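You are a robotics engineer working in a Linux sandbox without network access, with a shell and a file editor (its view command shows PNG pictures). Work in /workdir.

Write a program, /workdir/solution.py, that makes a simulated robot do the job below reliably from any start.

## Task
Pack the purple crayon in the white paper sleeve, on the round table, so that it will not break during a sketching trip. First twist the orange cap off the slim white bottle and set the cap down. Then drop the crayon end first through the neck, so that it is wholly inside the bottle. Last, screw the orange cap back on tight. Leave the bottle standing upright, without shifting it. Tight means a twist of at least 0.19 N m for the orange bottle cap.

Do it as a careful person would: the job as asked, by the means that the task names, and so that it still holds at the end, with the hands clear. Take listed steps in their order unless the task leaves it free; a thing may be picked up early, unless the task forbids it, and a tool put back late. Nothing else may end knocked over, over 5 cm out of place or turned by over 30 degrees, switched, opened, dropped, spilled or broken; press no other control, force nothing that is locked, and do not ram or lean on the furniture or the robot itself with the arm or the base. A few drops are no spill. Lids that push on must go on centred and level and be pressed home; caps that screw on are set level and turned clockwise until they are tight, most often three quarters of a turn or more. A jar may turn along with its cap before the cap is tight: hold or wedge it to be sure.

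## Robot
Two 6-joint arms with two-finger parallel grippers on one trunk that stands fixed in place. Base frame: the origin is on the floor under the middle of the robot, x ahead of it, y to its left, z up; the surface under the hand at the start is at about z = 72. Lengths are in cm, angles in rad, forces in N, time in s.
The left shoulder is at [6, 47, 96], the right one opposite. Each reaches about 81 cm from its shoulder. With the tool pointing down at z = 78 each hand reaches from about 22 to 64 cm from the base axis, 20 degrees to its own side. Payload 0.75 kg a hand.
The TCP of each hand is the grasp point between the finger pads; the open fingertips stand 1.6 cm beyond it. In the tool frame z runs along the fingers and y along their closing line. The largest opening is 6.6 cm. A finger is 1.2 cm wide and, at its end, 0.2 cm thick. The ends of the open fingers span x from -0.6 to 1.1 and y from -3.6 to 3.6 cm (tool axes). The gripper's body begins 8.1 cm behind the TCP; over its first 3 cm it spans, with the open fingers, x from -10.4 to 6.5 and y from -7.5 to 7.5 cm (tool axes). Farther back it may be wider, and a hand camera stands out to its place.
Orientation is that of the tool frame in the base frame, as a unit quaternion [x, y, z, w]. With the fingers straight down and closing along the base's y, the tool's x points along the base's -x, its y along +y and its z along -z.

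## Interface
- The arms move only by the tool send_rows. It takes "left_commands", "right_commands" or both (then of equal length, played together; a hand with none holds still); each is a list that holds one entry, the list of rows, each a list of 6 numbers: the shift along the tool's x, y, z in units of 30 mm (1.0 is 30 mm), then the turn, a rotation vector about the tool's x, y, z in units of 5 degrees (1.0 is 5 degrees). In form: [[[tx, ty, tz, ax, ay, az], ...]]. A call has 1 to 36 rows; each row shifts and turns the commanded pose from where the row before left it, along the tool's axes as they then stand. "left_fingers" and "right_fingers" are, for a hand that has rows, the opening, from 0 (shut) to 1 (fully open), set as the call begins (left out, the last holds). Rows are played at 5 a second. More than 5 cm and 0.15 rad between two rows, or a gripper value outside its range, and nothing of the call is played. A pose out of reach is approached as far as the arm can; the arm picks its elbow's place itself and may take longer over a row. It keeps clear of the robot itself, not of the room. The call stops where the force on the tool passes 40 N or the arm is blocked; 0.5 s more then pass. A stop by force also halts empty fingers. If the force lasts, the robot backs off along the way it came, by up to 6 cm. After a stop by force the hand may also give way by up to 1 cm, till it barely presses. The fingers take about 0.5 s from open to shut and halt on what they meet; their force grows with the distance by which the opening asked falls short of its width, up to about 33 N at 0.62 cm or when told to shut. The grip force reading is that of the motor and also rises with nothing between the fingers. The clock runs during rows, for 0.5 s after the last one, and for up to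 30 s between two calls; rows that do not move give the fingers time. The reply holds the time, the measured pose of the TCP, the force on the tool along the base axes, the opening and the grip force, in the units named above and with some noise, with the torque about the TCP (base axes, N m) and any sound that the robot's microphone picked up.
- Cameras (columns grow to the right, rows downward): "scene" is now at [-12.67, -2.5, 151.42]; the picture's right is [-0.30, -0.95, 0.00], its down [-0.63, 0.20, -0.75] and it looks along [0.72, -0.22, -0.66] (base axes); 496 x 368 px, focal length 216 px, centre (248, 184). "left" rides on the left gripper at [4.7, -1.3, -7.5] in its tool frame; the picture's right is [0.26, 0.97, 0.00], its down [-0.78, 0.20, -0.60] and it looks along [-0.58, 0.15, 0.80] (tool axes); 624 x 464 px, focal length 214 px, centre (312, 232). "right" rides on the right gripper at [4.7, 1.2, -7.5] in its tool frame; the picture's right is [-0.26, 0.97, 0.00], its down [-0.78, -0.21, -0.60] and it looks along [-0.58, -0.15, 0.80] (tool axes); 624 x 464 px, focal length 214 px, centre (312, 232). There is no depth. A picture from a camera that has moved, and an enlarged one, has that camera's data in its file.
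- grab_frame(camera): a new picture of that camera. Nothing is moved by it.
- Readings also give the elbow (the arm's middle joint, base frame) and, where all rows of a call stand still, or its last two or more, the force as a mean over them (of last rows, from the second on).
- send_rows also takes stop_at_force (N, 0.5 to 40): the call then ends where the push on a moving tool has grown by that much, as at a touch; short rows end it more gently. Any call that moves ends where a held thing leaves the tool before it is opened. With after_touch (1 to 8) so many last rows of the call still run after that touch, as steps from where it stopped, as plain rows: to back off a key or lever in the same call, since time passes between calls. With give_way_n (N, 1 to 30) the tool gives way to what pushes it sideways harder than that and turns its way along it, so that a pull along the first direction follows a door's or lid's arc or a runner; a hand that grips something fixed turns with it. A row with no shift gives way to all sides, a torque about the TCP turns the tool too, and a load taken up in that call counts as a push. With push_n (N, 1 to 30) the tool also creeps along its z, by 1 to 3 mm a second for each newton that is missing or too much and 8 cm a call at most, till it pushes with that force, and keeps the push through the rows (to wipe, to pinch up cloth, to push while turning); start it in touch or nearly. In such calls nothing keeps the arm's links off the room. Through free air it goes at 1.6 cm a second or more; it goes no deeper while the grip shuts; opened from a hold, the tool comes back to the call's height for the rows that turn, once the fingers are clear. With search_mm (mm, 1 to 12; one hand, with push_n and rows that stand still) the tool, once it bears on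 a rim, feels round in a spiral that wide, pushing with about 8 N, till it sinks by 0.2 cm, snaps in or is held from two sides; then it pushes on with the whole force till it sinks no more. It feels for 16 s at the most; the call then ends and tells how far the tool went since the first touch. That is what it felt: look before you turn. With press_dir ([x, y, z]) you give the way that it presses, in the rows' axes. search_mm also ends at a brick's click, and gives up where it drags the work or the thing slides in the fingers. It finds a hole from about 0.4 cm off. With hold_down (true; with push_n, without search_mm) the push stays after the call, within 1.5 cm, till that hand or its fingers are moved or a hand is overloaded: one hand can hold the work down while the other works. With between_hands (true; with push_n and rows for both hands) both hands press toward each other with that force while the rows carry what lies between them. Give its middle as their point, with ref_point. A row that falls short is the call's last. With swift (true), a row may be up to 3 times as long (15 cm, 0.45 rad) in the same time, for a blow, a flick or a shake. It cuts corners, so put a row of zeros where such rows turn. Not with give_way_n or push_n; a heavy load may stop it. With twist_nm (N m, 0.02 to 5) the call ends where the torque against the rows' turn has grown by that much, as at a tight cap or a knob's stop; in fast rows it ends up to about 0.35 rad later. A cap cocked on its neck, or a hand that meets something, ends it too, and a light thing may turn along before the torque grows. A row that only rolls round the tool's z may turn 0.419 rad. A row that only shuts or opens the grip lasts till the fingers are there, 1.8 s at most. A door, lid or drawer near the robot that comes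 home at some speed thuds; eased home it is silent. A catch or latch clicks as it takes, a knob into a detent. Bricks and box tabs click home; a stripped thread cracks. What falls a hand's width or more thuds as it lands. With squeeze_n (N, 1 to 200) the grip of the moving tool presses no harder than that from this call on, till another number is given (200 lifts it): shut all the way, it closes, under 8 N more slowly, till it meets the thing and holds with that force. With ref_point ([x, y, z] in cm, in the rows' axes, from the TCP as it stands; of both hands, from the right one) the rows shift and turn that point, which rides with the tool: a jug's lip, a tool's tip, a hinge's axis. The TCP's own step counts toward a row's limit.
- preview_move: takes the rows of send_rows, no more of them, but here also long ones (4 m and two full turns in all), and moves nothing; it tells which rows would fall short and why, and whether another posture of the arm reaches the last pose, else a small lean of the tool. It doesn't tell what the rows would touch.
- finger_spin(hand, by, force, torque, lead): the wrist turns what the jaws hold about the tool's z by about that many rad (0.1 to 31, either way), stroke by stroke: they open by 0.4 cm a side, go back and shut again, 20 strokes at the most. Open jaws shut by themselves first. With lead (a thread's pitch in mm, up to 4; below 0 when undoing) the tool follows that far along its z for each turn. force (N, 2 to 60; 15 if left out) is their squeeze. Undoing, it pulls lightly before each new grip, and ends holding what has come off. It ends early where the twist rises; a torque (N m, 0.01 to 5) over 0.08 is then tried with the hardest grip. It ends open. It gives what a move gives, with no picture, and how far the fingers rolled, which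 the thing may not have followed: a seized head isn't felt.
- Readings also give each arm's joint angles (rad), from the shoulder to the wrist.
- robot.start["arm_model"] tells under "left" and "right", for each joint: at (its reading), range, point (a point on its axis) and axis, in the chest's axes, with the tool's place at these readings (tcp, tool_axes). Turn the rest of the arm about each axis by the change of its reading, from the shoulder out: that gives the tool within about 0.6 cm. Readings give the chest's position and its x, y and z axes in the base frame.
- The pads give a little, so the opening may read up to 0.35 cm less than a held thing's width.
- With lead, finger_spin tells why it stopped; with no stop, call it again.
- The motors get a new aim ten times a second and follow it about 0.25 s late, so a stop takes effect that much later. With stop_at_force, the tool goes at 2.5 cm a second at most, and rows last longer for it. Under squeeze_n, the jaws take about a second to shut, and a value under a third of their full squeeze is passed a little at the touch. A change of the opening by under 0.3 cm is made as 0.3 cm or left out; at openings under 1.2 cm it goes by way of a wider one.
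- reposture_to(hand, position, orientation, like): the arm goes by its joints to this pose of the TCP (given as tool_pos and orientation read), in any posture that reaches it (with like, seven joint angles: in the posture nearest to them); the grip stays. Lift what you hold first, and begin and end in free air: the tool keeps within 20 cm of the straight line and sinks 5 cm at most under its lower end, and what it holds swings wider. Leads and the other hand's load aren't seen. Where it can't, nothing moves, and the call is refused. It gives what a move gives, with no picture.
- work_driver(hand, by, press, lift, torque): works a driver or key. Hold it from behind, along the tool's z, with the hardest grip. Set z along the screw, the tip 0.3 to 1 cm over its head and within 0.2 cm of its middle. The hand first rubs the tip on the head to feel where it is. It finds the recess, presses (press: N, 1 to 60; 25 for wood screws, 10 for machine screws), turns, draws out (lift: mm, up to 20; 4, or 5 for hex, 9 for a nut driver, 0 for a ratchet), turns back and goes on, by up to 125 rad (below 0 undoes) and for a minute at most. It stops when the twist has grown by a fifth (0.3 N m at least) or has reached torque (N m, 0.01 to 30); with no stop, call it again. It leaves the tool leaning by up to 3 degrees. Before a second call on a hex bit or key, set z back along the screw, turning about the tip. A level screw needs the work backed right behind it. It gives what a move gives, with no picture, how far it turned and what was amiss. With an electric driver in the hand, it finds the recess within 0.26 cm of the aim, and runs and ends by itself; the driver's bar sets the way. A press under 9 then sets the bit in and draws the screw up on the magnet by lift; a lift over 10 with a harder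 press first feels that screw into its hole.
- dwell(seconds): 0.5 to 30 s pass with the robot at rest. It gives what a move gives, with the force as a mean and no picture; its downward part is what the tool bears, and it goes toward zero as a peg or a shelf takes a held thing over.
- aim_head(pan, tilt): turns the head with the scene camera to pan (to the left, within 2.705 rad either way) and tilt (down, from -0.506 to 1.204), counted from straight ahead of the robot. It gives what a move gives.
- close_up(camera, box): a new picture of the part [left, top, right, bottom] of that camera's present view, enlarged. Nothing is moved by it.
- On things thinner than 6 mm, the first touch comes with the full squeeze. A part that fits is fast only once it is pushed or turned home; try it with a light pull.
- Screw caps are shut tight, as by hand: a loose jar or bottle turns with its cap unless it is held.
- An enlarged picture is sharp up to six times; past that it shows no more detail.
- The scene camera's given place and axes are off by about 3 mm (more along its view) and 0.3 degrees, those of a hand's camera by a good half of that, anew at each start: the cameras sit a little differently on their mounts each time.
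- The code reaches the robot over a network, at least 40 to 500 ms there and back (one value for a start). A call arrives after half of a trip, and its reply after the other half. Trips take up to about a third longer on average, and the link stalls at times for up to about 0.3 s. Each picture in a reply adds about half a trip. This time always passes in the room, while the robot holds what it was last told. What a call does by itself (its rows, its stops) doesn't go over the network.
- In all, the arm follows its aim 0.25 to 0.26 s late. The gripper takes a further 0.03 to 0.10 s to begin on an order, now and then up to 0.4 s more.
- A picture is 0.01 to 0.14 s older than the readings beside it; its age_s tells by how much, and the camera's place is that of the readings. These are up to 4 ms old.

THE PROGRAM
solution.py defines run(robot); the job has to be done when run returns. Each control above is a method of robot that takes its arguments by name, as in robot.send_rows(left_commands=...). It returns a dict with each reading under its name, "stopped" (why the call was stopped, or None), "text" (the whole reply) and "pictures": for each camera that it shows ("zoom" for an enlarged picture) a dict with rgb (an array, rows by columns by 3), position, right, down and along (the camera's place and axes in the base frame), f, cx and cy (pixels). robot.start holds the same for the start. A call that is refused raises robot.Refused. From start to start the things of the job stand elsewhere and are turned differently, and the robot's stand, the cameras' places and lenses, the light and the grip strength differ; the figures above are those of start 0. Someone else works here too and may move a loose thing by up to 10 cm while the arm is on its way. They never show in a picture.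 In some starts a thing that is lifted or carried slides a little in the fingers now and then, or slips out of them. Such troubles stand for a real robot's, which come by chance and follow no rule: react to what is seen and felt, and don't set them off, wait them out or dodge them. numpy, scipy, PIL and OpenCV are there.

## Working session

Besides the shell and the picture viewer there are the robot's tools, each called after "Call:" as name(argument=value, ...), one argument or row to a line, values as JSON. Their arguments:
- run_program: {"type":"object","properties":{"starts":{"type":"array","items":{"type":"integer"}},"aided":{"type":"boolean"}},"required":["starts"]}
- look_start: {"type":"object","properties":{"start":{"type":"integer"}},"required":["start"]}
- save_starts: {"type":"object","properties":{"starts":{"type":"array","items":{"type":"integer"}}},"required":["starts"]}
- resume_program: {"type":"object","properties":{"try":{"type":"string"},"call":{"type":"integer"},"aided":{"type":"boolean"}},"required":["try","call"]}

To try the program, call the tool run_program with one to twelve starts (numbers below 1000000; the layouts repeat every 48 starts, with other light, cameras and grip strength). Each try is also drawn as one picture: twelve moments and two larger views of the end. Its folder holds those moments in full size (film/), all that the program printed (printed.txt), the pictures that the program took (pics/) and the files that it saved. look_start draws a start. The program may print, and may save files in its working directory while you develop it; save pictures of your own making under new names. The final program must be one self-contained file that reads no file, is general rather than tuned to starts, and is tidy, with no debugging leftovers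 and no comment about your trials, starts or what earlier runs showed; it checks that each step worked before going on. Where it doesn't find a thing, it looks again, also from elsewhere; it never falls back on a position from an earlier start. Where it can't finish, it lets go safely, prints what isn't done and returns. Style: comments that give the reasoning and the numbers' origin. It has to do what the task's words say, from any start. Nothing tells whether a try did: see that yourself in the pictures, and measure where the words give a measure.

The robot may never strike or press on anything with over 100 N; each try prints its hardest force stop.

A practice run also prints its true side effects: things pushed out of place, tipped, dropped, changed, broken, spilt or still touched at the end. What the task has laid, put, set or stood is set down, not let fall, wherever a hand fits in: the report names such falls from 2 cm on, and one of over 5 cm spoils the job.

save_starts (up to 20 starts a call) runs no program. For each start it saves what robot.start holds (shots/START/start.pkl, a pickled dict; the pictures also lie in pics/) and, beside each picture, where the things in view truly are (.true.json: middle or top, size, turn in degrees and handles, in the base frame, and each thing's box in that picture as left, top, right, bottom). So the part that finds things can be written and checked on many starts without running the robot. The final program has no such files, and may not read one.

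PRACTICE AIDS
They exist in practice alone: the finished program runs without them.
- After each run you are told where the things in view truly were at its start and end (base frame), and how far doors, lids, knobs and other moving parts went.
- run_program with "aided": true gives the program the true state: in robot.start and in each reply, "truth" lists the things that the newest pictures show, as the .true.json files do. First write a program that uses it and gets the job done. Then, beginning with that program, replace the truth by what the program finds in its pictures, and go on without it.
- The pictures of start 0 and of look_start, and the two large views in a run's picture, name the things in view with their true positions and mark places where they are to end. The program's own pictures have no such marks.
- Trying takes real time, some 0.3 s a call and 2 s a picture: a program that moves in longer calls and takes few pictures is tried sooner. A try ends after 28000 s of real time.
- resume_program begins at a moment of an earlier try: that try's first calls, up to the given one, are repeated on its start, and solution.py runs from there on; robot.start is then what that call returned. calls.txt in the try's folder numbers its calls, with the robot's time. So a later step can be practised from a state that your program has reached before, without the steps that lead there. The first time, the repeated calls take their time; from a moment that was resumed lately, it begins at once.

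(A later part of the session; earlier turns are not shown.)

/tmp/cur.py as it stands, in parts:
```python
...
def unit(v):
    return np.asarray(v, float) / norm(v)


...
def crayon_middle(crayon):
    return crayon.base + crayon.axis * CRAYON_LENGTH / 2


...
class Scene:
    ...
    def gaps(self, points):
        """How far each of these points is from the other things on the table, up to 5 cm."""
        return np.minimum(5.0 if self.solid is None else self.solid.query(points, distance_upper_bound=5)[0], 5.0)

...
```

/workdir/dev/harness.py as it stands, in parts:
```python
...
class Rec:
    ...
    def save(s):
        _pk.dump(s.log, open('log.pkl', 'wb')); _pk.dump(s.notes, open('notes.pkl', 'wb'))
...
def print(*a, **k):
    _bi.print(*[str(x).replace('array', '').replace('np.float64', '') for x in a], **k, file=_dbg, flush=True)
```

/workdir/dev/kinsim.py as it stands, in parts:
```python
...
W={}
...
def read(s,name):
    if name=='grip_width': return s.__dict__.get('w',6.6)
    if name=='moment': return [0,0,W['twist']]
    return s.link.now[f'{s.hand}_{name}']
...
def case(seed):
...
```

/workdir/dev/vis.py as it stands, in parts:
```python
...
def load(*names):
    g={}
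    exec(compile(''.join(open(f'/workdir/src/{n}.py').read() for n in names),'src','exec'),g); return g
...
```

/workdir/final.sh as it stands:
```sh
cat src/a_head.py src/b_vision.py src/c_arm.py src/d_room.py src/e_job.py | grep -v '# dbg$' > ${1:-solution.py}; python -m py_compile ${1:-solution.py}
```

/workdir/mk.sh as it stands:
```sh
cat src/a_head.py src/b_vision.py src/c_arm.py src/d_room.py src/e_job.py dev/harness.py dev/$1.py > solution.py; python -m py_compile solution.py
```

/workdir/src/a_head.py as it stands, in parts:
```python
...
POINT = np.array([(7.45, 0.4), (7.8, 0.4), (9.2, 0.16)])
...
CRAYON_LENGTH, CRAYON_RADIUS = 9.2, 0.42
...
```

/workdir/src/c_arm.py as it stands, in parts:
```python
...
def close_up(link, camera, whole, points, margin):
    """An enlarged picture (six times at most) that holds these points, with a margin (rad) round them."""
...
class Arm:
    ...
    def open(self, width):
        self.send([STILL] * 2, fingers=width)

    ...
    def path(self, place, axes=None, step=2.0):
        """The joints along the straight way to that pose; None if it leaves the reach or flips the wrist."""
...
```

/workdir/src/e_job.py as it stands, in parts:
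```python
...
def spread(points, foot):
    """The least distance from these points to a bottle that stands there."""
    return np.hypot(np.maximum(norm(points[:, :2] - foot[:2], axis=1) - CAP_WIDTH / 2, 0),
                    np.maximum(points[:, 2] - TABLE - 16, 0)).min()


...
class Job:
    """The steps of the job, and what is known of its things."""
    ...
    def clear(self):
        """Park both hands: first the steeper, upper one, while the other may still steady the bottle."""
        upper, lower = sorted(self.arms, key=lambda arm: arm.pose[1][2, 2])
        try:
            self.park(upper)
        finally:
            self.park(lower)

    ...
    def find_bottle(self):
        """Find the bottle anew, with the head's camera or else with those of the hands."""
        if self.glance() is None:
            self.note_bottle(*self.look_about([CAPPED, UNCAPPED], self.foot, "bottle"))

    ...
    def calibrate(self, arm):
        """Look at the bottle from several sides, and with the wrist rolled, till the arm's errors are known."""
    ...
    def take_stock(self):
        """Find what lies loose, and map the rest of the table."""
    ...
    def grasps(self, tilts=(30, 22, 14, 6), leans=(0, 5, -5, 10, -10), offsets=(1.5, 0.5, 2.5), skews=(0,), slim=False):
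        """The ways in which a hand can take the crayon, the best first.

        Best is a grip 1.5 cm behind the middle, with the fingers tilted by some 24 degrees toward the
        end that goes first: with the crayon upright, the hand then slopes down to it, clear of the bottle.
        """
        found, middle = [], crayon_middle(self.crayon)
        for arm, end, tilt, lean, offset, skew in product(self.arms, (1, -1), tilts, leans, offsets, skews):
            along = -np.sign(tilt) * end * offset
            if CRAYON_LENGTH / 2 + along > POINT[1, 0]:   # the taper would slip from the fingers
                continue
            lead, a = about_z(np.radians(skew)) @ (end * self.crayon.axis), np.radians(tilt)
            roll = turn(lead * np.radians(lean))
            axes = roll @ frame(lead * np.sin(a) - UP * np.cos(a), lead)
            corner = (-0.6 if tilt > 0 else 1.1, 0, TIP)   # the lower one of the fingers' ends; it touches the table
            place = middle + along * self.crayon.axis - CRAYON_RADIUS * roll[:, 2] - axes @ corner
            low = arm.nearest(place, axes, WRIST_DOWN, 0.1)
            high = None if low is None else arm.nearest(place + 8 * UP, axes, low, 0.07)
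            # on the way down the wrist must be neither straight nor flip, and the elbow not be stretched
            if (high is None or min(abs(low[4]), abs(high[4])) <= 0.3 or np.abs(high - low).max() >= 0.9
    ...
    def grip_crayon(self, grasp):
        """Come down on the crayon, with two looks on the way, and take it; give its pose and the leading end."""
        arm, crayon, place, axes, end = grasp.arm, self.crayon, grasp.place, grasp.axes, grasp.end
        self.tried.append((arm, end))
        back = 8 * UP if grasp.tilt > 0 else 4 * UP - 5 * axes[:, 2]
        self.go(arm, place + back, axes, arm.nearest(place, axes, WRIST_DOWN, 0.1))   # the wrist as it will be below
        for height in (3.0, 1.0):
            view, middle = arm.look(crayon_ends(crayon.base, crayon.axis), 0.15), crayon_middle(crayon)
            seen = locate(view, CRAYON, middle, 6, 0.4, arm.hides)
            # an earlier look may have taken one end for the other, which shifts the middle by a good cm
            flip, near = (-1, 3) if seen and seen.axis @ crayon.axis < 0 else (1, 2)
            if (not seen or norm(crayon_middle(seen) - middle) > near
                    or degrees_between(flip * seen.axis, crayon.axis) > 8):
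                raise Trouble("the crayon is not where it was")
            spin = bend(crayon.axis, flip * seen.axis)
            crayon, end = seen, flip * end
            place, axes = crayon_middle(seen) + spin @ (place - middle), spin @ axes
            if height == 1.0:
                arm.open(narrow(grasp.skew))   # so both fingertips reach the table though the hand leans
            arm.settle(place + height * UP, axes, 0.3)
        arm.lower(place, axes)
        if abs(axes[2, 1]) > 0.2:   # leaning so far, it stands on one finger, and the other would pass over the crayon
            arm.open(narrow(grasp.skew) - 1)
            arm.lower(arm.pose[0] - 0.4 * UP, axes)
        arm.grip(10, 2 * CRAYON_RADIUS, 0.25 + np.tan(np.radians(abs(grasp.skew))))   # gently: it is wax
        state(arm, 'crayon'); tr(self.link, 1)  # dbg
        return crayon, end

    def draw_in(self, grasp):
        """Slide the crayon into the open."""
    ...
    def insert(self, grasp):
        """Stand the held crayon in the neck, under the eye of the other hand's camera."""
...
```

```bash
cd /workdir && awk '{printf "%s:%s ",$1,substr($4,1,2)}' runs/106_start275/calls.txt | cut -c 600-1700; echo; python - <<'E'
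import glob,json,os,numpy as np
for p in sorted(glob.glob('/workdir/runs/106_start275/pics/*_zoom.json'),key=lambda p:int(os.path.basename(p).split('_')[0])):
    j=json.load(open(p))
    if j['position'][2]<125 and 100<int(os.path.basename(p).split('_')[0])<260: print(os.path.basename(p)[:-10],np.round(j['position']).astype(int).tolist(),end='; ')
E
```

```text
102:cl 103:cl 104:cl 105:cl 106:cl 107:cl 108:cl 109:cl 110:gr 111:re 112:re 113:cl 114:se 115:cl 116:se 117:re 118:cl 119:cl 120:cl 121:cl 122:cl 123:cl 124:cl 125:gr 126:se 127:re 128:cl 129:se 130:cl 131:se 132:se 133:se 134:se 135:se 136:se 137:se 138:se 139:re 140:re 141:se 142:cl 143:cl 144:cl 145:cl 146:cl 147:cl 148:cl 149:gr 150:re 151:re 152:cl 153:cl 154:se 155:se 156:se 157:se 158:se 159:se 160:se 161:se 162:cl 163:se 164:se 165:se 166:re 167:re 168:cl 169:cl 170:cl 171:cl 172:gr 173:se 174:re 175:cl 176:se 177:cl 178:se 179:se 180:se 181:se 182:se 183:se 184:se 185:se 186:re 187:re 188:se 189:cl 190:cl 191:gr 192:re 193:cl 194:se 195:cl 196:se 197:se 198:se 199:se 200:se 201:se 202:se 203:re 204:re 205:re 206:re 207:cl 208:re 209:re 210:re 211:re 212:cl 213:se 214:se 215:cl 216:re 217:re 218:re 219:cl 220:se 221:cl 222:se 223:se 224:re 225:se 226:se 227:re 228:re 229:cl 230:cl 231:re 232:se 233:cl 234:re 235:cl 236:cl 237:cl 238:gr 239:re 240:re 241:cl 242:cl 243:se 244:se 245:se 246:se 247:re 248:cl 249:se 250:cl 251:se 252:se 253:se 254:re 255:re 256:cl 257:se 258:se 25

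134 [48, 0, 93]; 136 [48, 0, 87]; 150 [44, 2, 87]; 152 [47, 1, 81]; 201 [48, -9, 85]; 203 [50, -7, 79]; 221 [55, -5, 91]; 223 [55, -5, 85]; 239 [14, 2, 103]; 244 [42, 15, 105]; 247 [42, 15, 105]; 252 [14, 2, 102]; 254 [14, 2, 102]; 
```

View /workdir/runs/106_start275/film.png

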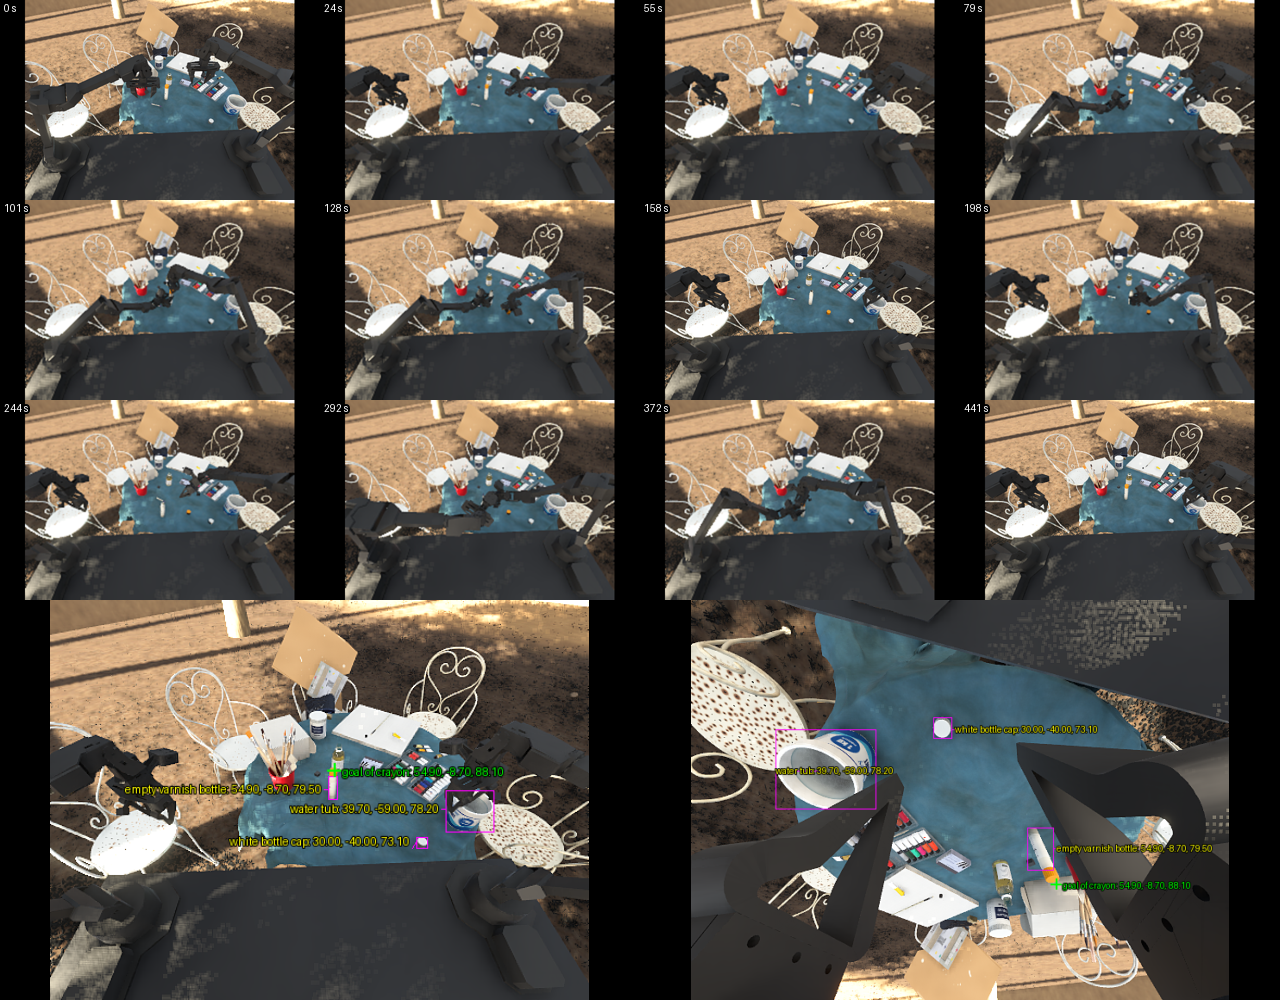

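```bash
cd /workdir && sed -n 126,139p runs/106_start275/calls.txt | tr '\n' ';'; cat > solution.py <<'E'
import numpy as np
from scipy.spatial.transform import Rotation
np.set_printoptions(suppress=True,precision=2)
def run(robot):
    s=robot.start; h='left'
    def show(s):
        print([s.get(f'{h}_{k}') for k in ('tool_pos','contact_force','grip_width','grip_force')])
        r=robot.close_up(camera='left',box=[200,150,424,316])
        print([(t['name'][:8],t['centre'],t['yaw'],t['tilt']) for t in r['truth'] if t['name'] in('crayon',)])
    print(Rotation.from_quat(s['left_orientation']).as_matrix().T.round(2).tolist()); show(s)
    show(robot.send_rows(left_commands=[[[0.]*6]*6],left_fingers=0.,squeeze_n=10))
E
```

```text
126 159.9 s send_rows;127 162.3 s reposture_to;128 162.4 s close_up;129 164.6 s send_rows;130 164.7 s close_up;131 165.8 s send_rows;132 167.5 s send_rows;133 169.7 s send_rows;134 170.7 s send_rows;135 172.6 s send_rows;136 176.8 s send_rows;137 178.0 s send_rows;138 180.2 s send_rows;139 181.3 s reposture_to;
```

Call:
resume_program(
  try="runs/106_start275",
  call=134,
  aided=true,
)

```text
start 275: the program ran to its end; ended at 175 s after 3 calls; force stops 0; side effects: crayon is still touched; picture: runs/117_start275/film.png
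truly, at the start (base frame, cm): empty varnish bottle middle [54.7, -8.8, 79.5], turned 115.0 degrees; crayon middle [47.6, -0.1, 72.4], turned -110.0 degrees; orange bottle cap middle [54.7, -8.8, 86.6], turned 115.0 degrees; white bottle cap middle [30.0, -40.0, 73.1], turned -135.0 degrees; narrow white paintbrush middle [62.2, 11.1, 79.2], turned -157.0 degrees; black round paintbrush middle [67.0, 8.5, 84.4], turned -153.0 degrees; wide orange flat paintbrush middle [65.4, 18.1, 83.9], turned -107.0 degrees; capped round paintbrush middle [68.4, 10.0, 85.7], turned -147.0 degrees; wide white paintbrush middle [65.2, 11.2, 79.3], turned -138.0 degrees; fine round paintbrush middle [67.3, 9.6, 83.2], turned -130.0 degrees
truly, at the end (base frame, cm): empty varnish bottle middle [49.1, -11.9, 79.5], turned 119.0 degrees; crayon middle [55.7, 3.9, 72.4], turned -108.0 degrees; narrow white paintbrush middle [62.2, 11.1, 79.2], turned -157.0 degrees; red brush pot middle [63.2, 12.6, 77.0], turned -135.0 degrees; wide white paintbrush middle [65.2, 11.2, 79.3], turned -138.0 degrees; dark putty eraser middle [69.0, -2.8, 72.9]; black round paintbrush middle [67.0, 8.5, 84.4], turned -153.0 degrees; fine round paintbrush middle [67.3, 9.6, 83.2], turned -130.0 degrees; brown round paintbrush middle [67.7, 9.9, 82.8], turned -130.0 degrees; orange round paintbrush middle [68.5, 12.0, 84.0], turned -142.0 degrees; small dark flat paintbrush middle [66.5, 16.0, 81.7], turned -114.0 degrees; medium flat paintbrush middle [67.2, 14.9, 82.1], turned -99.0 degrees; capped round paintbrush middle [68.4, 10.0, 85.7], turned -147.0 degrees; dark flat paintbrush middle [66.9, 16.8, 83.5], turned -115.0 degrees; wide orange flat paintbrush middle [65.4, 18.1, 83.9], turned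 -107.0 degrees; linseed oil bottle middle [72.8, -12.8, 79.1], turned -170.0 degrees
[[-0.75, -0.4, -0.52], [-0.29, 0.91, -0.29], [0.59, -0.07, -0.8]]
[[54.61, 3.83, 74.26], [-5.6, 7.4, 3.3], 4.27, 0.0]
[('crayon', [55.0, 4.2, 72.4], -108.0, 72)]
[[54.64, 3.93, 74.06], [2.8, -3.4, 1.5], 0.0, 13.7]
[('crayon', [55.7, 3.9, 72.4], -108.0, 178)]
```

```bash
cd /workdir && python - <<'E'
p='src/e_job.py'; s=open(p).read()
s=s.replace('''            if CRAYON_LENGTH / 2 + along > POINT[1, 0]:   # the taper would slip from the fingers
                continue
''','''            # the taper would slip from the fingers; wide open and leaning, they would shut above the crayon
            if CRAYON_LENGTH / 2 + along > POINT[1, 0] or abs(lean * skew) > 450:
                continue
''')
open(p,'w').write(s)
E
(python dev/kinsim.py 3000 600 | cut -c1-160 | grep -E "BAD|^bad"; python dev/potsim.py 0 240 | cut -c1-200); sh final.sh && awk 'length>120' solution.py; grep -nE "dbg|truth|pickle" solution.py; md5sum solution.py; cp solution.py old/solution_final4.py; rm -rf old/src_final4; cp -r src old/src_final4
```

```text
BAD 3051 layout 145 foot [ 38.5 -16.3] crayon [ 53.  -12.5] yaw -70 moved to [60.  -8.5] []
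BAD 3188 layout 168 foot [32.1  5.2] crayon [53.4  8.1] yaw -103 moved to None []
BAD 3199 layout 123 foot [ 49.4 -19.2] crayon [52.5  5.3] yaw -77 moved to [59.8 -0.7] []
BAD 3240 layout 199 foot [41.6  0.7] crayon [55.9  1.8] yaw 123 moved to None []
BAD 3453 layout 92 foot [ 29.8 -16.5] crayon [54.1 -0.1] yaw 140 moved to [62.8 -2.4] []
BAD 3462 layout 4 foot [50.7  3.7] crayon [31.6 -1.4] yaw 92 moved to [26.9 -8.8] ['carry', 'carry']
BAD 3545 layout 21 foot [ 47.9 -16.8] crayon [56.6 -4.6] yaw -154 moved to [59.9  1.2] ['carry', 'carry']
BAD 3598 layout 2 foot [ 47.5 -16.3] crayon [56.5 -3.8] yaw -69 moved to [63.1 -0.9] []
bad 8 with troubles 8 of 600
cases 240 share of moves 0.061 unsolved 31 hand<0 0 hand<0.8 3 lever<0 0 any bad 31
afc7d1f429c2912bbf1184e43d6de9d3  solution.py
```

```bash
cd /workdir && cat > solution.py <<'E'
import numpy as np
from scipy.spatial.transform import Rotation
def run(robot):
    s=robot.start; h='left'; Z=[0.]*6
    def show(s): print([s.get(f'{h}_{k}') for k in ('tool_pos','contact_force','grip_width','grip_force')],[(t['centre'],t['yaw']) for t in s['truth'] if t['name'] in('crayon',)])
    R=Rotation.from_quat(s['left_orientation']).as_matrix(); down=list(map(float,R.T@[0,0,-1.]/3))
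    robot.close_up(camera='left',box=[200,150,424,316])
    show(robot.send_rows(left_commands=[[Z]*2],left_fingers=3.05/6.6))
    show(robot.send_rows(left_commands=[[[0.9*d for d in down]+[0.]*3,Z,[-0.4*d for d in down]+[0.]*3]]))
    show(robot.send_rows(left_commands=[[Z]*6],left_fingers=0.,squeeze_n=10))
E
```

```text
(no output)
```

Call:
resume_program(
  try="runs/106_start275",
  call=134,
  aided=true,
)

```text
start 275: the program ran to its end; ended at 177 s after 4 calls; force stops 0; side effects: none; picture: runs/118_start275/film.png
truly, at the start (base frame, cm): empty varnish bottle middle [54.7, -8.8, 79.5], turned 115.0 degrees; crayon middle [47.6, -0.1, 72.4], turned -110.0 degrees; orange bottle cap middle [54.7, -8.8, 86.6], turned 115.0 degrees; white bottle cap middle [30.0, -40.0, 73.1], turned -135.0 degrees; narrow white paintbrush middle [62.2, 11.1, 79.2], turned -157.0 degrees; black round paintbrush middle [67.0, 8.5, 84.4], turned -153.0 degrees; wide orange flat paintbrush middle [65.4, 18.1, 83.9], turned -107.0 degrees; capped round paintbrush middle [68.4, 10.0, 85.7], turned -147.0 degrees; wide white paintbrush middle [65.2, 11.2, 79.3], turned -138.0 degrees; fine round paintbrush middle [67.3, 9.6, 83.2], turned -130.0 degrees
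truly, at the end (base frame, cm): empty varnish bottle middle [49.1, -11.9, 79.5], turned 119.0 degrees; crayon middle [57.4, 3.2, 72.4], turned -108.0 degrees; narrow white paintbrush middle [62.2, 11.1, 79.2], turned -157.0 degrees; red brush pot middle [63.2, 12.6, 77.0], turned -135.0 degrees; wide white paintbrush middle [65.2, 11.2, 79.3], turned -138.0 degrees; dark putty eraser middle [69.0, -2.8, 72.9]; black round paintbrush middle [67.0, 8.5, 84.4], turned -153.0 degrees; fine round paintbrush middle [67.3, 9.6, 83.2], turned -130.0 degrees; brown round paintbrush middle [67.7, 9.9, 82.8], turned -130.0 degrees; orange round paintbrush middle [68.5, 12.0, 84.0], turned -142.0 degrees; small dark flat paintbrush middle [66.5, 16.0, 81.7], turned -114.0 degrees; medium flat paintbrush middle [67.2, 14.9, 82.1], turned -99.0 degrees; capped round paintbrush middle [68.4, 10.0, 85.7], turned -147.0 degrees; dark flat paintbrush middle [66.9, 16.8, 83.5], turned -115.0 degrees; wide orange flat paintbrush middle [65.4, 18.1, 83.9], turned -107.0 degrees; linseed oil bottle middle [72.8, -12.8, 79.1], turned -170.0 degrees
[[54.68, 3.81, 74.23], [5.2, -6.3, 1.3], 3.07, 0.0] [([55.7, 3.8, 72.4], -108.0)]
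[[54.69, 3.8, 73.93], [-4.2, 3.8, 5.5], 3.09, 0.7] [([55.7, 3.8, 72.4], -108.0)]
[[54.88, 3.9, 74.08], [-5.3, 7.4, 5.0], 0.0, 0.0] [([57.4, 3.2, 72.4], -108.0)]
```

```bash
cd /workdir && sed -i 's/abs(lean \* skew) > 450/abs(lean * skew) > 650/; s/arm.open(narrow(grasp.skew) - 1)/arm.open(0.6 * narrow(grasp.skew))/' src/e_job.py && cat > dev/leantest.py <<'E'

def run(robot):
    robot=Rec(robot)
    try:
        job=Job(robot); job.clear(); job.find_bottle()
        for arm in job.arms: job.calibrate(arm)
        for lean,skew in [(16,40),(16,30),(24,20),(16,40),(16,30),(24,20),(8,55),(16,20),(24,10),(0,55)]:
            try:
                job.take_stock()
                G=[g for g in job.grasps((36,-36,-45),(lean,-lean),(1.5,3.1),(skew,-skew),slim=True) if spread(g.hull,job.foot)>3 and g.gap>3]
                if not G: print('CASE',lean,skew,'none'); continue
                g=G[len(job.tried)*7%len(G)]; way=2*unit((np.array([42,5,72])-crayon_middle(job.crayon))*[1,1,0])
                job.draw_in(g._replace(drag=way)); print('CASE',lean,skew,g.tilt,'ok')
            except Trouble as t: print('CASE',lean,skew,g.tilt,str(t)[:60]); job.clear()
    finally: robot.save()
E
sh mk.sh leantest
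```

```text
(no output)
```

Call:
run_program(
  starts=[2,24],
  aided=true,
)

```text
start 2: the program ran to its end; ended at 336 s after 233 calls; force stops 0; side effects: none; picture: runs/119_start2/film.png
truly, at the start (base frame, cm): empty varnish bottle middle [41.4, -22.6, 79.5], turned 176.0 degrees; crayon middle [36.6, 10.5, 72.4], turned 81.0 degrees; orange bottle cap middle [41.4, -22.6, 86.6], turned 176.0 degrees; white bottle cap middle [30.0, -40.0, 73.1], turned -135.0 degrees; water tub middle [39.8, -59.0, 78.2], turned -153.0 degrees; narrow white paintbrush middle [62.2, 11.1, 79.2], turned -157.0 degrees; paint tube middle [54.6, -48.5, 72.7], turned 130.0 degrees; black round paintbrush middle [67.0, 8.5, 84.4], turned -153.0 degrees
truly, at the end (base frame, cm): empty varnish bottle middle [41.4, -22.6, 79.5], turned 176.0 degrees; crayon middle [39.5, 5.2, 72.4], turned 89.0 degrees; orange bottle cap middle [41.4, -22.6, 86.6], turned 176.0 degrees; white bottle cap middle [30.0, -40.0, 73.1], turned -135.0 degrees; water tub middle [39.8, -59.0, 78.2], turned -153.0 degrees
truly, parts that move: charcoal box tray slides from 0 (shut) to 82 (open) mm: 0 at the start, 0 to 0 on the way, 0 at the end

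start 24: the program ran to its end; ended at 370 s after 238 calls; force stops 0; side effects: none; picture: runs/119_start24/film.png
truly, at the start (base frame, cm): empty varnish bottle middle [43.7, -20.8, 79.5], turned 170.0 degrees; crayon middle [42.6, 10.4, 72.4], turned 154.0 degrees; orange bottle cap middle [43.7, -20.8, 86.6], turned 170.0 degrees; narrow white paintbrush middle [62.2, 11.1, 79.2], turned -157.0 degrees; black round paintbrush middle [67.0, 8.5, 84.4], turned -153.0 degrees; capped round paintbrush middle [68.4, 10.0, 85.7], turned -147.0 degrees; wide orange flat paintbrush middle [65.4, 18.1, 83.9], turned -107.0 degrees; white bottle cap middle [30.0, -40.0, 73.1], turned -135.0 degrees; wide white paintbrush middle [65.2, 11.2, 79.3], turned -138.0 degrees
truly, at the end (base frame, cm): empty varnish bottle middle [43.7, -20.8, 79.5], turned 170.0 degrees; crayon middle [41.2, 6.9, 72.4], turned 115.0 degrees; orange bottle cap middle [43.7, -20.8, 86.6], turned 170.0 degrees; white bottle cap middle [30.0, -40.0, 73.1], turned -135.0 degrees; water tub middle [39.7, -59.0, 78.2], turned -153.0 degrees
truly, parts that move: charcoal box tray slides from 0 (shut) to 82 (open) mm: 0 at the start, 0 to 0 on the way, 0 at the end
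```

```bash
cd /workdir && grep -h CASE runs/119*/dbg.txt; for s in 3051 3188; do python dev/kinsim.py $s 1 | tail -1; done;  python dev/potsim.py 0 240 | cut -c1-200
```

```text
CASE 16 40 -36 the crayon is not where it was
CASE 16 30 -36 ok
CASE 24 20 -36 the right arm was stopped: stopped in row 5 (right hand): th
CASE 16 40 -36 the crayon is not where it was
CASE 16 30 -45 ok
CASE 24 20 -45 the right arm was stopped: stopped in row 2 (right hand): th
CASE 8 55 -45 the left fingers read 0.0 cm on a thing of 0.84 cm
CASE 16 20 -45 ok
CASE 24 10 -45 ok
CASE 0 55 -45 the left arm was stopped: stopped in row 5 (left hand): the 
CASE 16 40 -36 the left arm was stopped: stopped in row 5 (left hand): the 
CASE 16 30 -36 ok
CASE 24 20 -45 ok
CASE 16 40 -45 the right fingers read 0.0 cm on a thing of 0.84 cm
CASE 16 30 -45 the left arm was stopped: stopped in row 4 (left hand): the 
CASE 24 20 -45 the left arm was stopped: stopped in row 5 (left hand): the 
CASE 8 55 -36 the right fingers read 0.0 cm on a thing of 0.84 cm
CASE 16 20 -36 the crayon is not where it was
CASE 24 10 -45 ok
CASE 0 55 -36 ok
bad 1 with troubles 1 of 1
bad 0 with troubles 0 of 1
cases 240 share of moves 0.061 unsolved 31 hand<0 0 hand<0.8 5 lever<0 0 any bad 31
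```

```bash
cd /workdir && sed -i 's/abs(lean \* skew) > 650/abs(lean * skew) > 500/' src/e_job.py && grep -n "lean \* skew\|0.6 \* narrow" src/e_job.py && cat > dev/why3.py <<'E'
import sys; sys.path.insert(0,'/workdir/dev')
from kinsim import *
from collections import Counter
_d=Job.drags
def drags(s):
    r=_d(s)
    if not W.get('said'):
        W['said']=1
        sk=(0, 10, -10, 20, -20, 30, -30, 40, -40, 55, -55)
        G=s.grasps((36,-36,-45),(0,8,-8,16,-16,24,-24),(1.5,3.1,3.9),sk,slim=True)
        body=np.linspace(*g['crayon_ends'](*s.crayon[:2]),10); print('gaps',s.scene.gaps(body).round(1))
        print('grasps',len(G),Counter((x.arm.hand,x.end,x.tilt,x.skew) for x in G))
        print('drags',[(x.tilt,x.skew,round(float(np.degrees(np.arcsin(x.axes[2,1]))))) for x in r[:8]])
    return r
Job.drags=drags
for seed in sys.argv[1:]: print(case(int(seed))[:2])
E
python dev/why3.py 3188 3051 | cut -c1-420
```

```text
604:            if CRAYON_LENGTH / 2 + along > POINT[1, 0] or abs(lean * skew) > 500:
681:            arm.open(0.6 * narrow(grasp.skew))
gaps [3.7 3.9 4.1 4.3 4.8 5.  5.  5.  5.  5. ]
grasps 3 Counter({('left', 1, -45, -55): 1, ('left', 1, -36, -55): 1, ('left', -1, -45, 30): 1})
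drags [(-45, 30, 16), (-45, 30, 16)]
(np.True_, '3188 layout 168 foot [32.1  5.2] crayon [53.4  8.1] yaw -103 moved to None')
gaps [2.  2.5 3.2 4.1 5.  5.  5.  5.  5.  5. ]
grasps 33 Counter({('right', 1, -36, -55): 6, ('right', 1, -36, -20): 4, ('right', 1, -45, -30): 4, ('right', 1, -45, -40): 4, ('right', 1, -45, -55): 4, ('right', 1, -36, -30): 3, ('right', 1, -36, -10): 2, ('right', 1, -36, -40): 2, ('right', 1, -45, -20): 2, ('right', -1, 36, -55): 2})
drags []
(False, '3051 layout 145 foot [ 38.5 -16.3] crayon [ 53.  -12.5] yaw -70 moved to [60.  -8.5]')
```

```bash
cd /workdir && sh final.sh && awk 'length>120' solution.py; grep -nE "dbg|truth|pickle" solution.py; md5sum solution.py; cp solution.py old/solution_final5.py; rm -rf old/src_final5; cp -r src old/src_final5; diff old/solution_final3.py solution.py
```

```text
f53eea754f167ee278d7d46b91a81aa3  solution.py
672,673c672,680
<     def open(self, width=None):
<         self.send([STILL] * 2, fingers=width or self.opening)
---
>     def open(self, width):
>         self.send([STILL] * 2, fingers=width)
> 
>     def let_go(self):
>         """Open by way of a light hold and a loose cage: pads that spring back at once may flick a light thing over."""
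>         for width in self.read("grip_width") + np.array([0.35, 0.9]):
>             if width < self.opening - 0.3:
>                 self.open(width)
>         self.open(self.opening)
987c994
<         arm.open()
---
>         arm.let_go()
997c1004
<             arm.open()
---
>             arm.let_go()
1010c1017
<             arm.open()
---
>             arm.open(OPEN)
1447c1454,1455
<             if CRAYON_LENGTH / 2 + along > POINT[1, 0]:   # the taper would slip from the fingers
---
>             # the taper would slip from the fingers; wide open and leaning, they would shut above the crayon
>             if CRAYON_LENGTH / 2 + along > POINT[1, 0] or abs(lean * skew) > 500:
1524c1532
<             arm.open(narrow(grasp.skew) - 1)
---
>             arm.open(0.6 * narrow(grasp.skew))
1534c1542
<         arm.open()
---
>         arm.open(arm.opening)
```

Call:
run_program(
  starts=[280,281,282,283,284,285,286,287,288,289,290,322],
)

```text
start 280: the program ran to its end; ended at 459 s after 285 calls; force stops 0; side effects: none; picture: runs/120_start280/film.png
truly, at the start (base frame, cm): empty varnish bottle middle [43.9, -17.6, 79.5], turned -129.0 degrees; crayon middle [40.0, -1.3, 72.4], turned 51.0 degrees; orange bottle cap middle [43.9, -17.6, 86.6], turned -129.0 degrees; narrow white paintbrush middle [62.2, 11.1, 79.2], turned -157.0 degrees; white bottle cap middle [30.0, -40.0, 73.1], turned -135.0 degrees; black round paintbrush middle [67.0, 8.5, 84.4], turned -153.0 degrees
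truly, at the end (base frame, cm): empty varnish bottle middle [43.9, -17.5, 79.5], turned -127.0 degrees; crayon middle [43.8, -17.2, 77.0], turned 149.0 degrees; white bottle cap middle [30.0, -40.0, 73.1], turned -135.0 degrees; orange bottle cap middle [43.9, -17.5, 86.6], turned -24.0 degrees; water tub middle [39.7, -59.0, 78.2], turned -153.0 degrees
truly, parts that move: charcoal box tray slides from 0 (shut) to 82 (open) mm: 0 at the start, 0 to 0 on the way, 0 at the end
pack: the left arm was stopped: stopped in row 5 (left hand): the held thing left the tool; the commanded pose is now the measured one
Done.

start 281: the program ran to its end; ended at 339 s after 245 calls; force stops 0; side effects: none; picture: runs/120_start281/film.png
truly, at the start (base frame, cm): empty varnish bottle middle [37.4, -21.0, 79.5], turned 56.0 degrees; crayon middle [36.7, -4.3, 72.4], turned -100.0 degrees; orange bottle cap middle [37.4, -21.0, 86.6], turned 56.0 degrees; white bottle cap middle [33.5, -43.6, 73.1], turned -135.0 degrees
truly, at the end (base frame, cm): empty varnish bottle middle [37.6, -20.9, 79.5], turned 65.0 degrees; crayon middle [37.7, -21.0, 77.0], turned 85.0 degrees; orange bottle cap middle [37.6, -20.9, 86.6], turned 169.0 degrees; white bottle cap middle [33.5, -43.6, 73.1], turned -135.0 degrees; water tub middle [43.3, -62.5, 78.2], turned -153.0 degrees
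truly, parts that move: charcoal box tray slides from 0 (shut) to 82 (open) mm: 0 at the start, 0 to 0 on the way, 0 at the end
Done.

start 282: the program ran to its end; ended at 359 s after 240 calls; force stops 0; side effects: none; picture: runs/120_start282/film.png
truly, at the start (base frame, cm): empty varnish bottle middle [49.6, -18.0, 79.5], turned 128.0 degrees; crayon middle [44.4, 5.9, 72.4], turned -4.0 degrees; orange bottle cap middle [49.6, -18.0, 86.6], turned 128.0 degrees; narrow white paintbrush middle [62.2, 11.1, 79.2], turned -157.0 degrees; black round paintbrush middle [67.0, 8.5, 84.4], turned -153.0 degrees
truly, at the end (base frame, cm): empty varnish bottle middle [49.9, -17.9, 79.5], turned 121.0 degrees; crayon middle [49.8, -17.9, 77.0], turned 45.0 degrees; white bottle cap middle [30.0, -40.0, 73.1], turned -135.0 degrees; water tub middle [39.7, -59.0, 78.2], turned -153.0 degrees; orange bottle cap middle [49.9, -17.9, 86.6], turned -126.0 degrees; paint tube middle [54.6, -48.5, 72.7], turned 130.0 degrees
truly, parts that move: charcoal box tray slides from 0 (shut) to 82 (open) mm: 0 at the start, 0 to 0 on the way, 0 at the end
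Done.

start 283: the program ran to its end; ended at 320 s after 242 calls; force stops 0; side effects: none; picture: runs/120_start283/film.png
truly, at the start (base frame, cm): empty varnish bottle middle [43.1, -22.0, 79.5], turned -72.0 degrees; crayon middle [43.8, 5.9, 72.4], turned 106.0 degrees; orange bottle cap middle [43.1, -22.0, 86.6], turned -72.0 degrees; water tub middle [39.8, -59.0, 78.2], turned -153.0 degrees; white bottle cap middle [30.0, -40.0, 73.1], turned -135.0 degrees; paint tube middle [54.6, -48.5, 72.7], turned 130.0 degrees; tube cap middle [58.2, -45.5, 73.1], turned 130.0 degrees; paint tube middle [56.2, -50.3, 72.7], turned 130.0 degrees; tube cap middle [59.8, -47.3, 73.1], turned 130.0 degrees; narrow white paintbrush middle [62.2, 11.1, 79.2], turned -157.0 degrees; paint tube middle [57.8, -52.0, 72.7], turned 130.0 degrees; tube cap middle [61.4, -49.0, 73.1], turned 130.0 degrees; paint tube middle [59.1, -54.0, 72.7], turned 130.0 degrees; black round paintbrush middle [67.0, 8.5, 84.4], turned -153.0 degrees; capped round paintbrush middle [68.4, 10.0, 85.7], turned -147.0 degrees; wide white paintbrush middle [65.2, 11.2, 79.3], turned -138.0 degrees
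truly, at the end (base frame, cm): empty varnish bottle middle [43.1, -22.0, 79.5], turned -79.0 degrees; crayon middle [43.4, -21.7, 77.0], turned 40.0 degrees; orange bottle cap middle [43.1, -22.0, 86.6], turned 33.0 degrees; white bottle cap middle [30.0, -40.0, 73.1], turned -135.0 degrees; water tub middle [39.8, -59.0, 78.2], turned -153.0 degrees
truly, parts that move: charcoal box tray slides from 0 (shut) to 82 (open) mm: 0 at the start, 0 to 0 on the way, 0 at the end
Done.

start 284: the program ran to its end; ended at 273 s after 201 calls; force stops 0; side effects: none; picture: runs/120_start284/film.png
truly, at the start (base frame, cm): empty varnish bottle middle [29.8, -16.5, 79.5], turned -123.0 degrees; crayon middle [54.1, -0.1, 72.4], turned 140.0 degrees; orange bottle cap middle [29.8, -16.5, 86.6], turned -123.0 degrees; narrow white paintbrush middle [62.2, 11.1, 79.2], turned -157.0 degrees; black round paintbrush middle [67.0, 8.5, 84.4], turned -153.0 degrees
truly, at the end (base frame, cm): empty varnish bottle middle [30.2, -16.8, 79.5], turned -123.0 degrees; crayon middle [30.5, -16.7, 77.0], turned -17.0 degrees; orange bottle cap middle [30.2, -16.8, 86.6], turned -6.0 degrees; white bottle cap middle [30.0, -40.0, 73.1], turned -135.0 degrees; water tub middle [39.8, -59.0, 78.2], turned -153.0 degrees
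truly, parts that move: charcoal box tray slides from 0 (shut) to 82 (open) mm: 0 at the start, 0 to 0 on the way, 0 at the end
Done.

start 285: the program ran to its end; ended at 421 s after 292 calls; force stops 0; side effects: none; picture: runs/120_start285/film.png
truly, at the start (base frame, cm): empty varnish bottle middle [57.3, -18.5, 79.5], turned -115.0 degrees; crayon middle [37.6, 14.3, 72.4], turned 49.0 degrees; orange bottle cap middle [57.3, -18.5, 86.6], turned -115.0 degrees; white bottle cap middle [30.0, -40.0, 73.1], turned -135.0 degrees; narrow white paintbrush middle [62.2, 11.1, 79.2], turned -157.0 degrees; water tub middle [39.7, -59.0, 78.2], turned -153.0 degrees; tube cap middle [58.2, -45.5, 73.1], turned 130.0 degrees; paint tube middle [54.6, -48.5, 72.7], turned 130.0 degrees; wide orange flat paintbrush middle [65.4, 18.1, 83.9], turned -107.0 degrees; black round paintbrush middle [67.0, 8.5, 84.4], turned -153.0 degrees
truly, at the end (base frame, cm): empty varnish bottle middle [57.2, -18.4, 79.5], turned -116.0 degrees; crayon middle [57.3, -18.4, 76.9], turned 64.0 degrees; white bottle cap middle [30.0, -40.0, 73.1], turned -135.0 degrees; water tub middle [39.7, -59.0, 78.2], turned -153.0 degrees; orange bottle cap middle [57.2, -18.4, 86.6], turned 22.0 degrees; paint tube middle [54.6, -48.5, 72.7], turned 130.0 degrees
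truly, parts that move: charcoal box tray slides from 0 (shut) to 82 (open) mm: 0 at the start, 0 to 0 on the way, 0 at the end
pack: the crayon is not where it was
Done.

start 286: the program ran to its end; ended at 347 s after 255 calls; force stops 0; side effects: none; picture: runs/120_start286/film.png
truly, at the start (base frame, cm): empty varnish bottle middle [54.2, -17.5, 79.5], turned 93.0 degrees; crayon middle [49.1, 11.0, 72.4], turned -176.0 degrees; orange bottle cap middle [54.2, -17.5, 86.6], turned 93.0 degrees; white bottle cap middle [30.0, -40.0, 73.1], turned -135.0 degrees; narrow white paintbrush middle [62.2, 11.1, 79.2], turned -157.0 degrees; black round paintbrush middle [67.0, 8.5, 84.4], turned -153.0 degrees; capped round paintbrush middle [68.4, 10.0, 85.7], turned -147.0 degrees; wide orange flat paintbrush middle [65.4, 18.1, 83.9], turned -107.0 degrees; wide white paintbrush middle [65.2, 11.2, 79.3], turned -138.0 degrees; fine round paintbrush middle [67.3, 9.6, 83.2], turned -130.0 degrees
truly, at the end (base frame, cm): empty varnish bottle middle [54.2, -17.4, 79.5], turned 98.0 degrees; crayon middle [54.3, -17.6, 77.0], turned -86.0 degrees; white bottle cap middle [30.0, -40.0, 73.1], turned -135.0 degrees; water tub middle [39.7, -59.0, 78.2], turned -153.0 degrees; orange bottle cap middle [54.2, -17.4, 86.6], turned 119.0 degrees; paint tube middle [54.6, -48.5, 72.7], turned 130.0 degrees
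truly, parts that move: charcoal box tray slides from 0 (shut) to 82 (open) mm: 0 at the start, 0 to 0 on the way, 0 at the end
Done.

start 287: the program ran to its end; ended at 335 s after 252 calls; force stops 0; side effects: none; picture: runs/120_start287/film.png
truly, at the start (base frame, cm): empty varnish bottle middle [35.3, -22.6, 79.5], turned 114.0 degrees; crayon middle [50.3, 12.0, 72.4], turned -126.0 degrees; orange bottle cap middle [35.3, -22.6, 86.6], turned 114.0 degrees; water tub middle [39.7, -59.0, 78.2], turned -153.0 degrees; white bottle cap middle [30.0, -40.0, 73.1], turned -135.0 degrees; paint tube middle [54.6, -48.5, 72.7], turned 130.0 degrees; tube cap middle [58.2, -45.5, 73.1], turned 130.0 degrees; paint tube middle [56.2, -50.3, 72.7], turned 130.0 degrees; narrow white paintbrush middle [62.2, 11.1, 79.2], turned -157.0 degrees; tube cap middle [59.8, -47.3, 73.1], turned 130.0 degrees; paint tube middle [57.8, -52.0, 72.7], turned 130.0 degrees; black round paintbrush middle [67.0, 8.5, 84.4], turned -153.0 degrees; paint tube middle [59.1, -54.0, 72.7], turned 130.0 degrees; capped round paintbrush middle [68.4, 10.0, 85.7], turned -147.0 degrees; wide white paintbrush middle [65.2, 11.2, 79.3], turned -138.0 degrees; wide orange flat paintbrush middle [65.4, 18.1, 83.9], turned -107.0 degrees
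truly, at the end (base frame, cm): empty varnish bottle middle [35.3, -22.5, 79.5], turned 109.0 degrees; crayon middle [35.2, -22.4, 77.0], turned 97.0 degrees; orange bottle cap middle [35.3, -22.5, 86.6], turned -135.0 degrees; white bottle cap middle [30.0, -40.0, 73.1], turned -135.0 degrees; water tub middle [39.7, -59.0, 78.2], turned -153.0 degrees; paint tube middle [54.6, -48.5, 72.7], turned 130.0 degrees
Done.

start 288: the program ran to its end; ended at 358 s after 240 calls; force stops 0; side effects: none; picture: runs/120_start288/film.png
truly, at the start (base frame, cm): empty varnish bottle middle [54.2, -12.2, 79.5], turned -52.0 degrees; crayon middle [39.4, 1.5, 72.4], turned 23.0 degrees; orange bottle cap middle [54.2, -12.2, 86.6], turned -52.0 degrees; white bottle cap middle [30.0, -40.0, 73.1], turned -135.0 degrees; narrow white paintbrush middle [62.2, 11.1, 79.2], turned -157.0 degrees
truly, at the end (base frame, cm): empty varnish bottle middle [54.3, -12.1, 79.5], turned -60.0 degrees; crayon middle [54.3, -12.3, 77.0], turned 68.0 degrees; white bottle cap middle [30.0, -40.0, 73.1], turned -135.0 degrees; water tub middle [39.7, -59.0, 78.2], turned -153.0 degrees; orange bottle cap middle [54.3, -12.1, 86.6], turned 44.0 degrees; paint tube middle [54.6, -48.5, 72.7], turned 130.0 degrees
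truly, parts that move: charcoal box tray slides from 0 (shut) to 82 (open) mm: 0 at the start, 0 to 0 on the way, 0 at the end
Done.

start 289: the program ran to its end; ended at 273 s after 207 calls; force stops 0; side effects: none; picture: runs/120_start289/film.png
truly, at the start (base frame, cm): empty varnish bottle middle [38.5, -16.3, 79.5], turned 172.0 degrees; crayon middle [53.0, -12.5, 72.4], turned -70.0 degrees; orange bottle cap middle [38.5, -16.3, 86.6], turned 172.0 degrees; white bottle cap middle [33.5, -43.6, 73.1], turned -135.0 degrees; narrow white paintbrush middle [65.7, 7.6, 79.2], turned -157.0 degrees
truly, at the end (base frame, cm): empty varnish bottle middle [38.4, -16.4, 79.5], turned 169.0 degrees; orange bottle cap middle [38.4, -16.4, 86.6], turned -96.0 degrees; white bottle cap middle [33.5, -43.6, 73.1], turned -135.0 degrees; water tub middle [43.3, -62.5, 78.2], turned -153.0 degrees
Done.

start 290: the program ran to its end; ended at 367 s after 248 calls; force stops 0; side effects: none; picture: runs/120_start290/film.png
truly, at the start (base frame, cm): empty varnish bottle middle [41.4, -22.6, 79.5], turned 176.0 degrees; crayon middle [36.6, 10.5, 72.4], turned 81.0 degrees; orange bottle cap middle [41.4, -22.6, 86.6], turned 176.0 degrees; narrow white paintbrush middle [62.2, 11.1, 79.2], turned -157.0 degrees; black round paintbrush middle [67.0, 8.5, 84.4], turned -153.0 degrees
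truly, at the end (base frame, cm): empty varnish bottle middle [41.6, -22.6, 79.5], turned 165.0 degrees; crayon middle [41.6, -22.1, 77.0], turned -82.0 degrees; orange bottle cap middle [41.6, -22.6, 86.6], turned -82.0 degrees; white bottle cap middle [30.0, -40.0, 73.1], turned -135.0 degrees; water tub middle [39.7, -59.0, 78.2], turned -153.0 degrees; paint tube middle [54.6, -48.5, 72.7], turned 130.0 degrees
Done.

start 322: the program ran to its end; ended at 361 s after 200 calls; force stops 0; side effects: none; picture: runs/120_start322/film.png
truly, at the start (base frame, cm): empty varnish bottle middle [34.6, -18.0, 79.5], turned 61.0 degrees; crayon middle [32.3, -0.5, 72.4], turned 51.0 degrees; orange bottle cap middle [34.6, -18.0, 86.6], turned 61.0 degrees
truly, at the end (base frame, cm): empty varnish bottle middle [34.4, -18.4, 79.5], turned 60.0 degrees; orange bottle cap middle [34.4, -18.4, 86.6], turned 173.0 degrees; white bottle cap middle [30.0, -47.1, 73.1], turned -135.0 degrees; water tub middle [39.7, -66.0, 78.2], turned -153.0 degrees
Done.
```

```bash
cd /workdir && md5sum solution.py old/solution_final5.py && cat dev/check.py && ls runs | tail -20 && python dev/check.py 120
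```

```text
f53eea754f167ee278d7d46b91a81aa3  solution.py
f53eea754f167ee278d7d46b91a81aa3  old/solution_final5.py
import sys, glob, json, os, cv2, numpy as np
cols=[]
for d in sorted(glob.glob(f'/workdir/runs/{sys.argv[1]}*')):
    js=sorted(glob.glob(d+'/pics/*_zoom.json'),key=lambda p:int(os.path.basename(p).split('_')[0]))
    info=[(p,json.load(open(p))) for p in js]
    down=[p for p,j in info if j['along'][2]<-0.8 and 100<j['position'][2]<106 and j['f']>1200]
    last=js[-1]
    ims=[]
    for p,frac in ((down[-1] if down else last,0.75),(last,1.0)):
        im=cv2.imread(p[:-5]+'.png'); h,w=im.shape[:2]; s=int(h*frac)
        im=im[(h-s)//2:(h+s)//2,(w-s)//2:(w+s)//2]
        im=cv2.resize(im,(210,210),interpolation=cv2.INTER_AREA)
        if frac<1: im=np.uint8(255*(im/255.)**0.6)
        ims.append(im)
    c=np.vstack(ims); cv2.putText(c,d.split('start')[-1],(4,20),0,0.7,(0,0,255),2); cols.append(c)
cv2.imwrite('/workdir/m.png',np.hstack(cols))
113_start274
114_start274
115_start274
116_start274
117_start275
118_start275
119_start2
119_start24
120_start280
120_start281
120_start282
120_start283
120_start284
120_start285
120_start286
120_start287
120_start288
120_start289
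120_start290
120_start322
```

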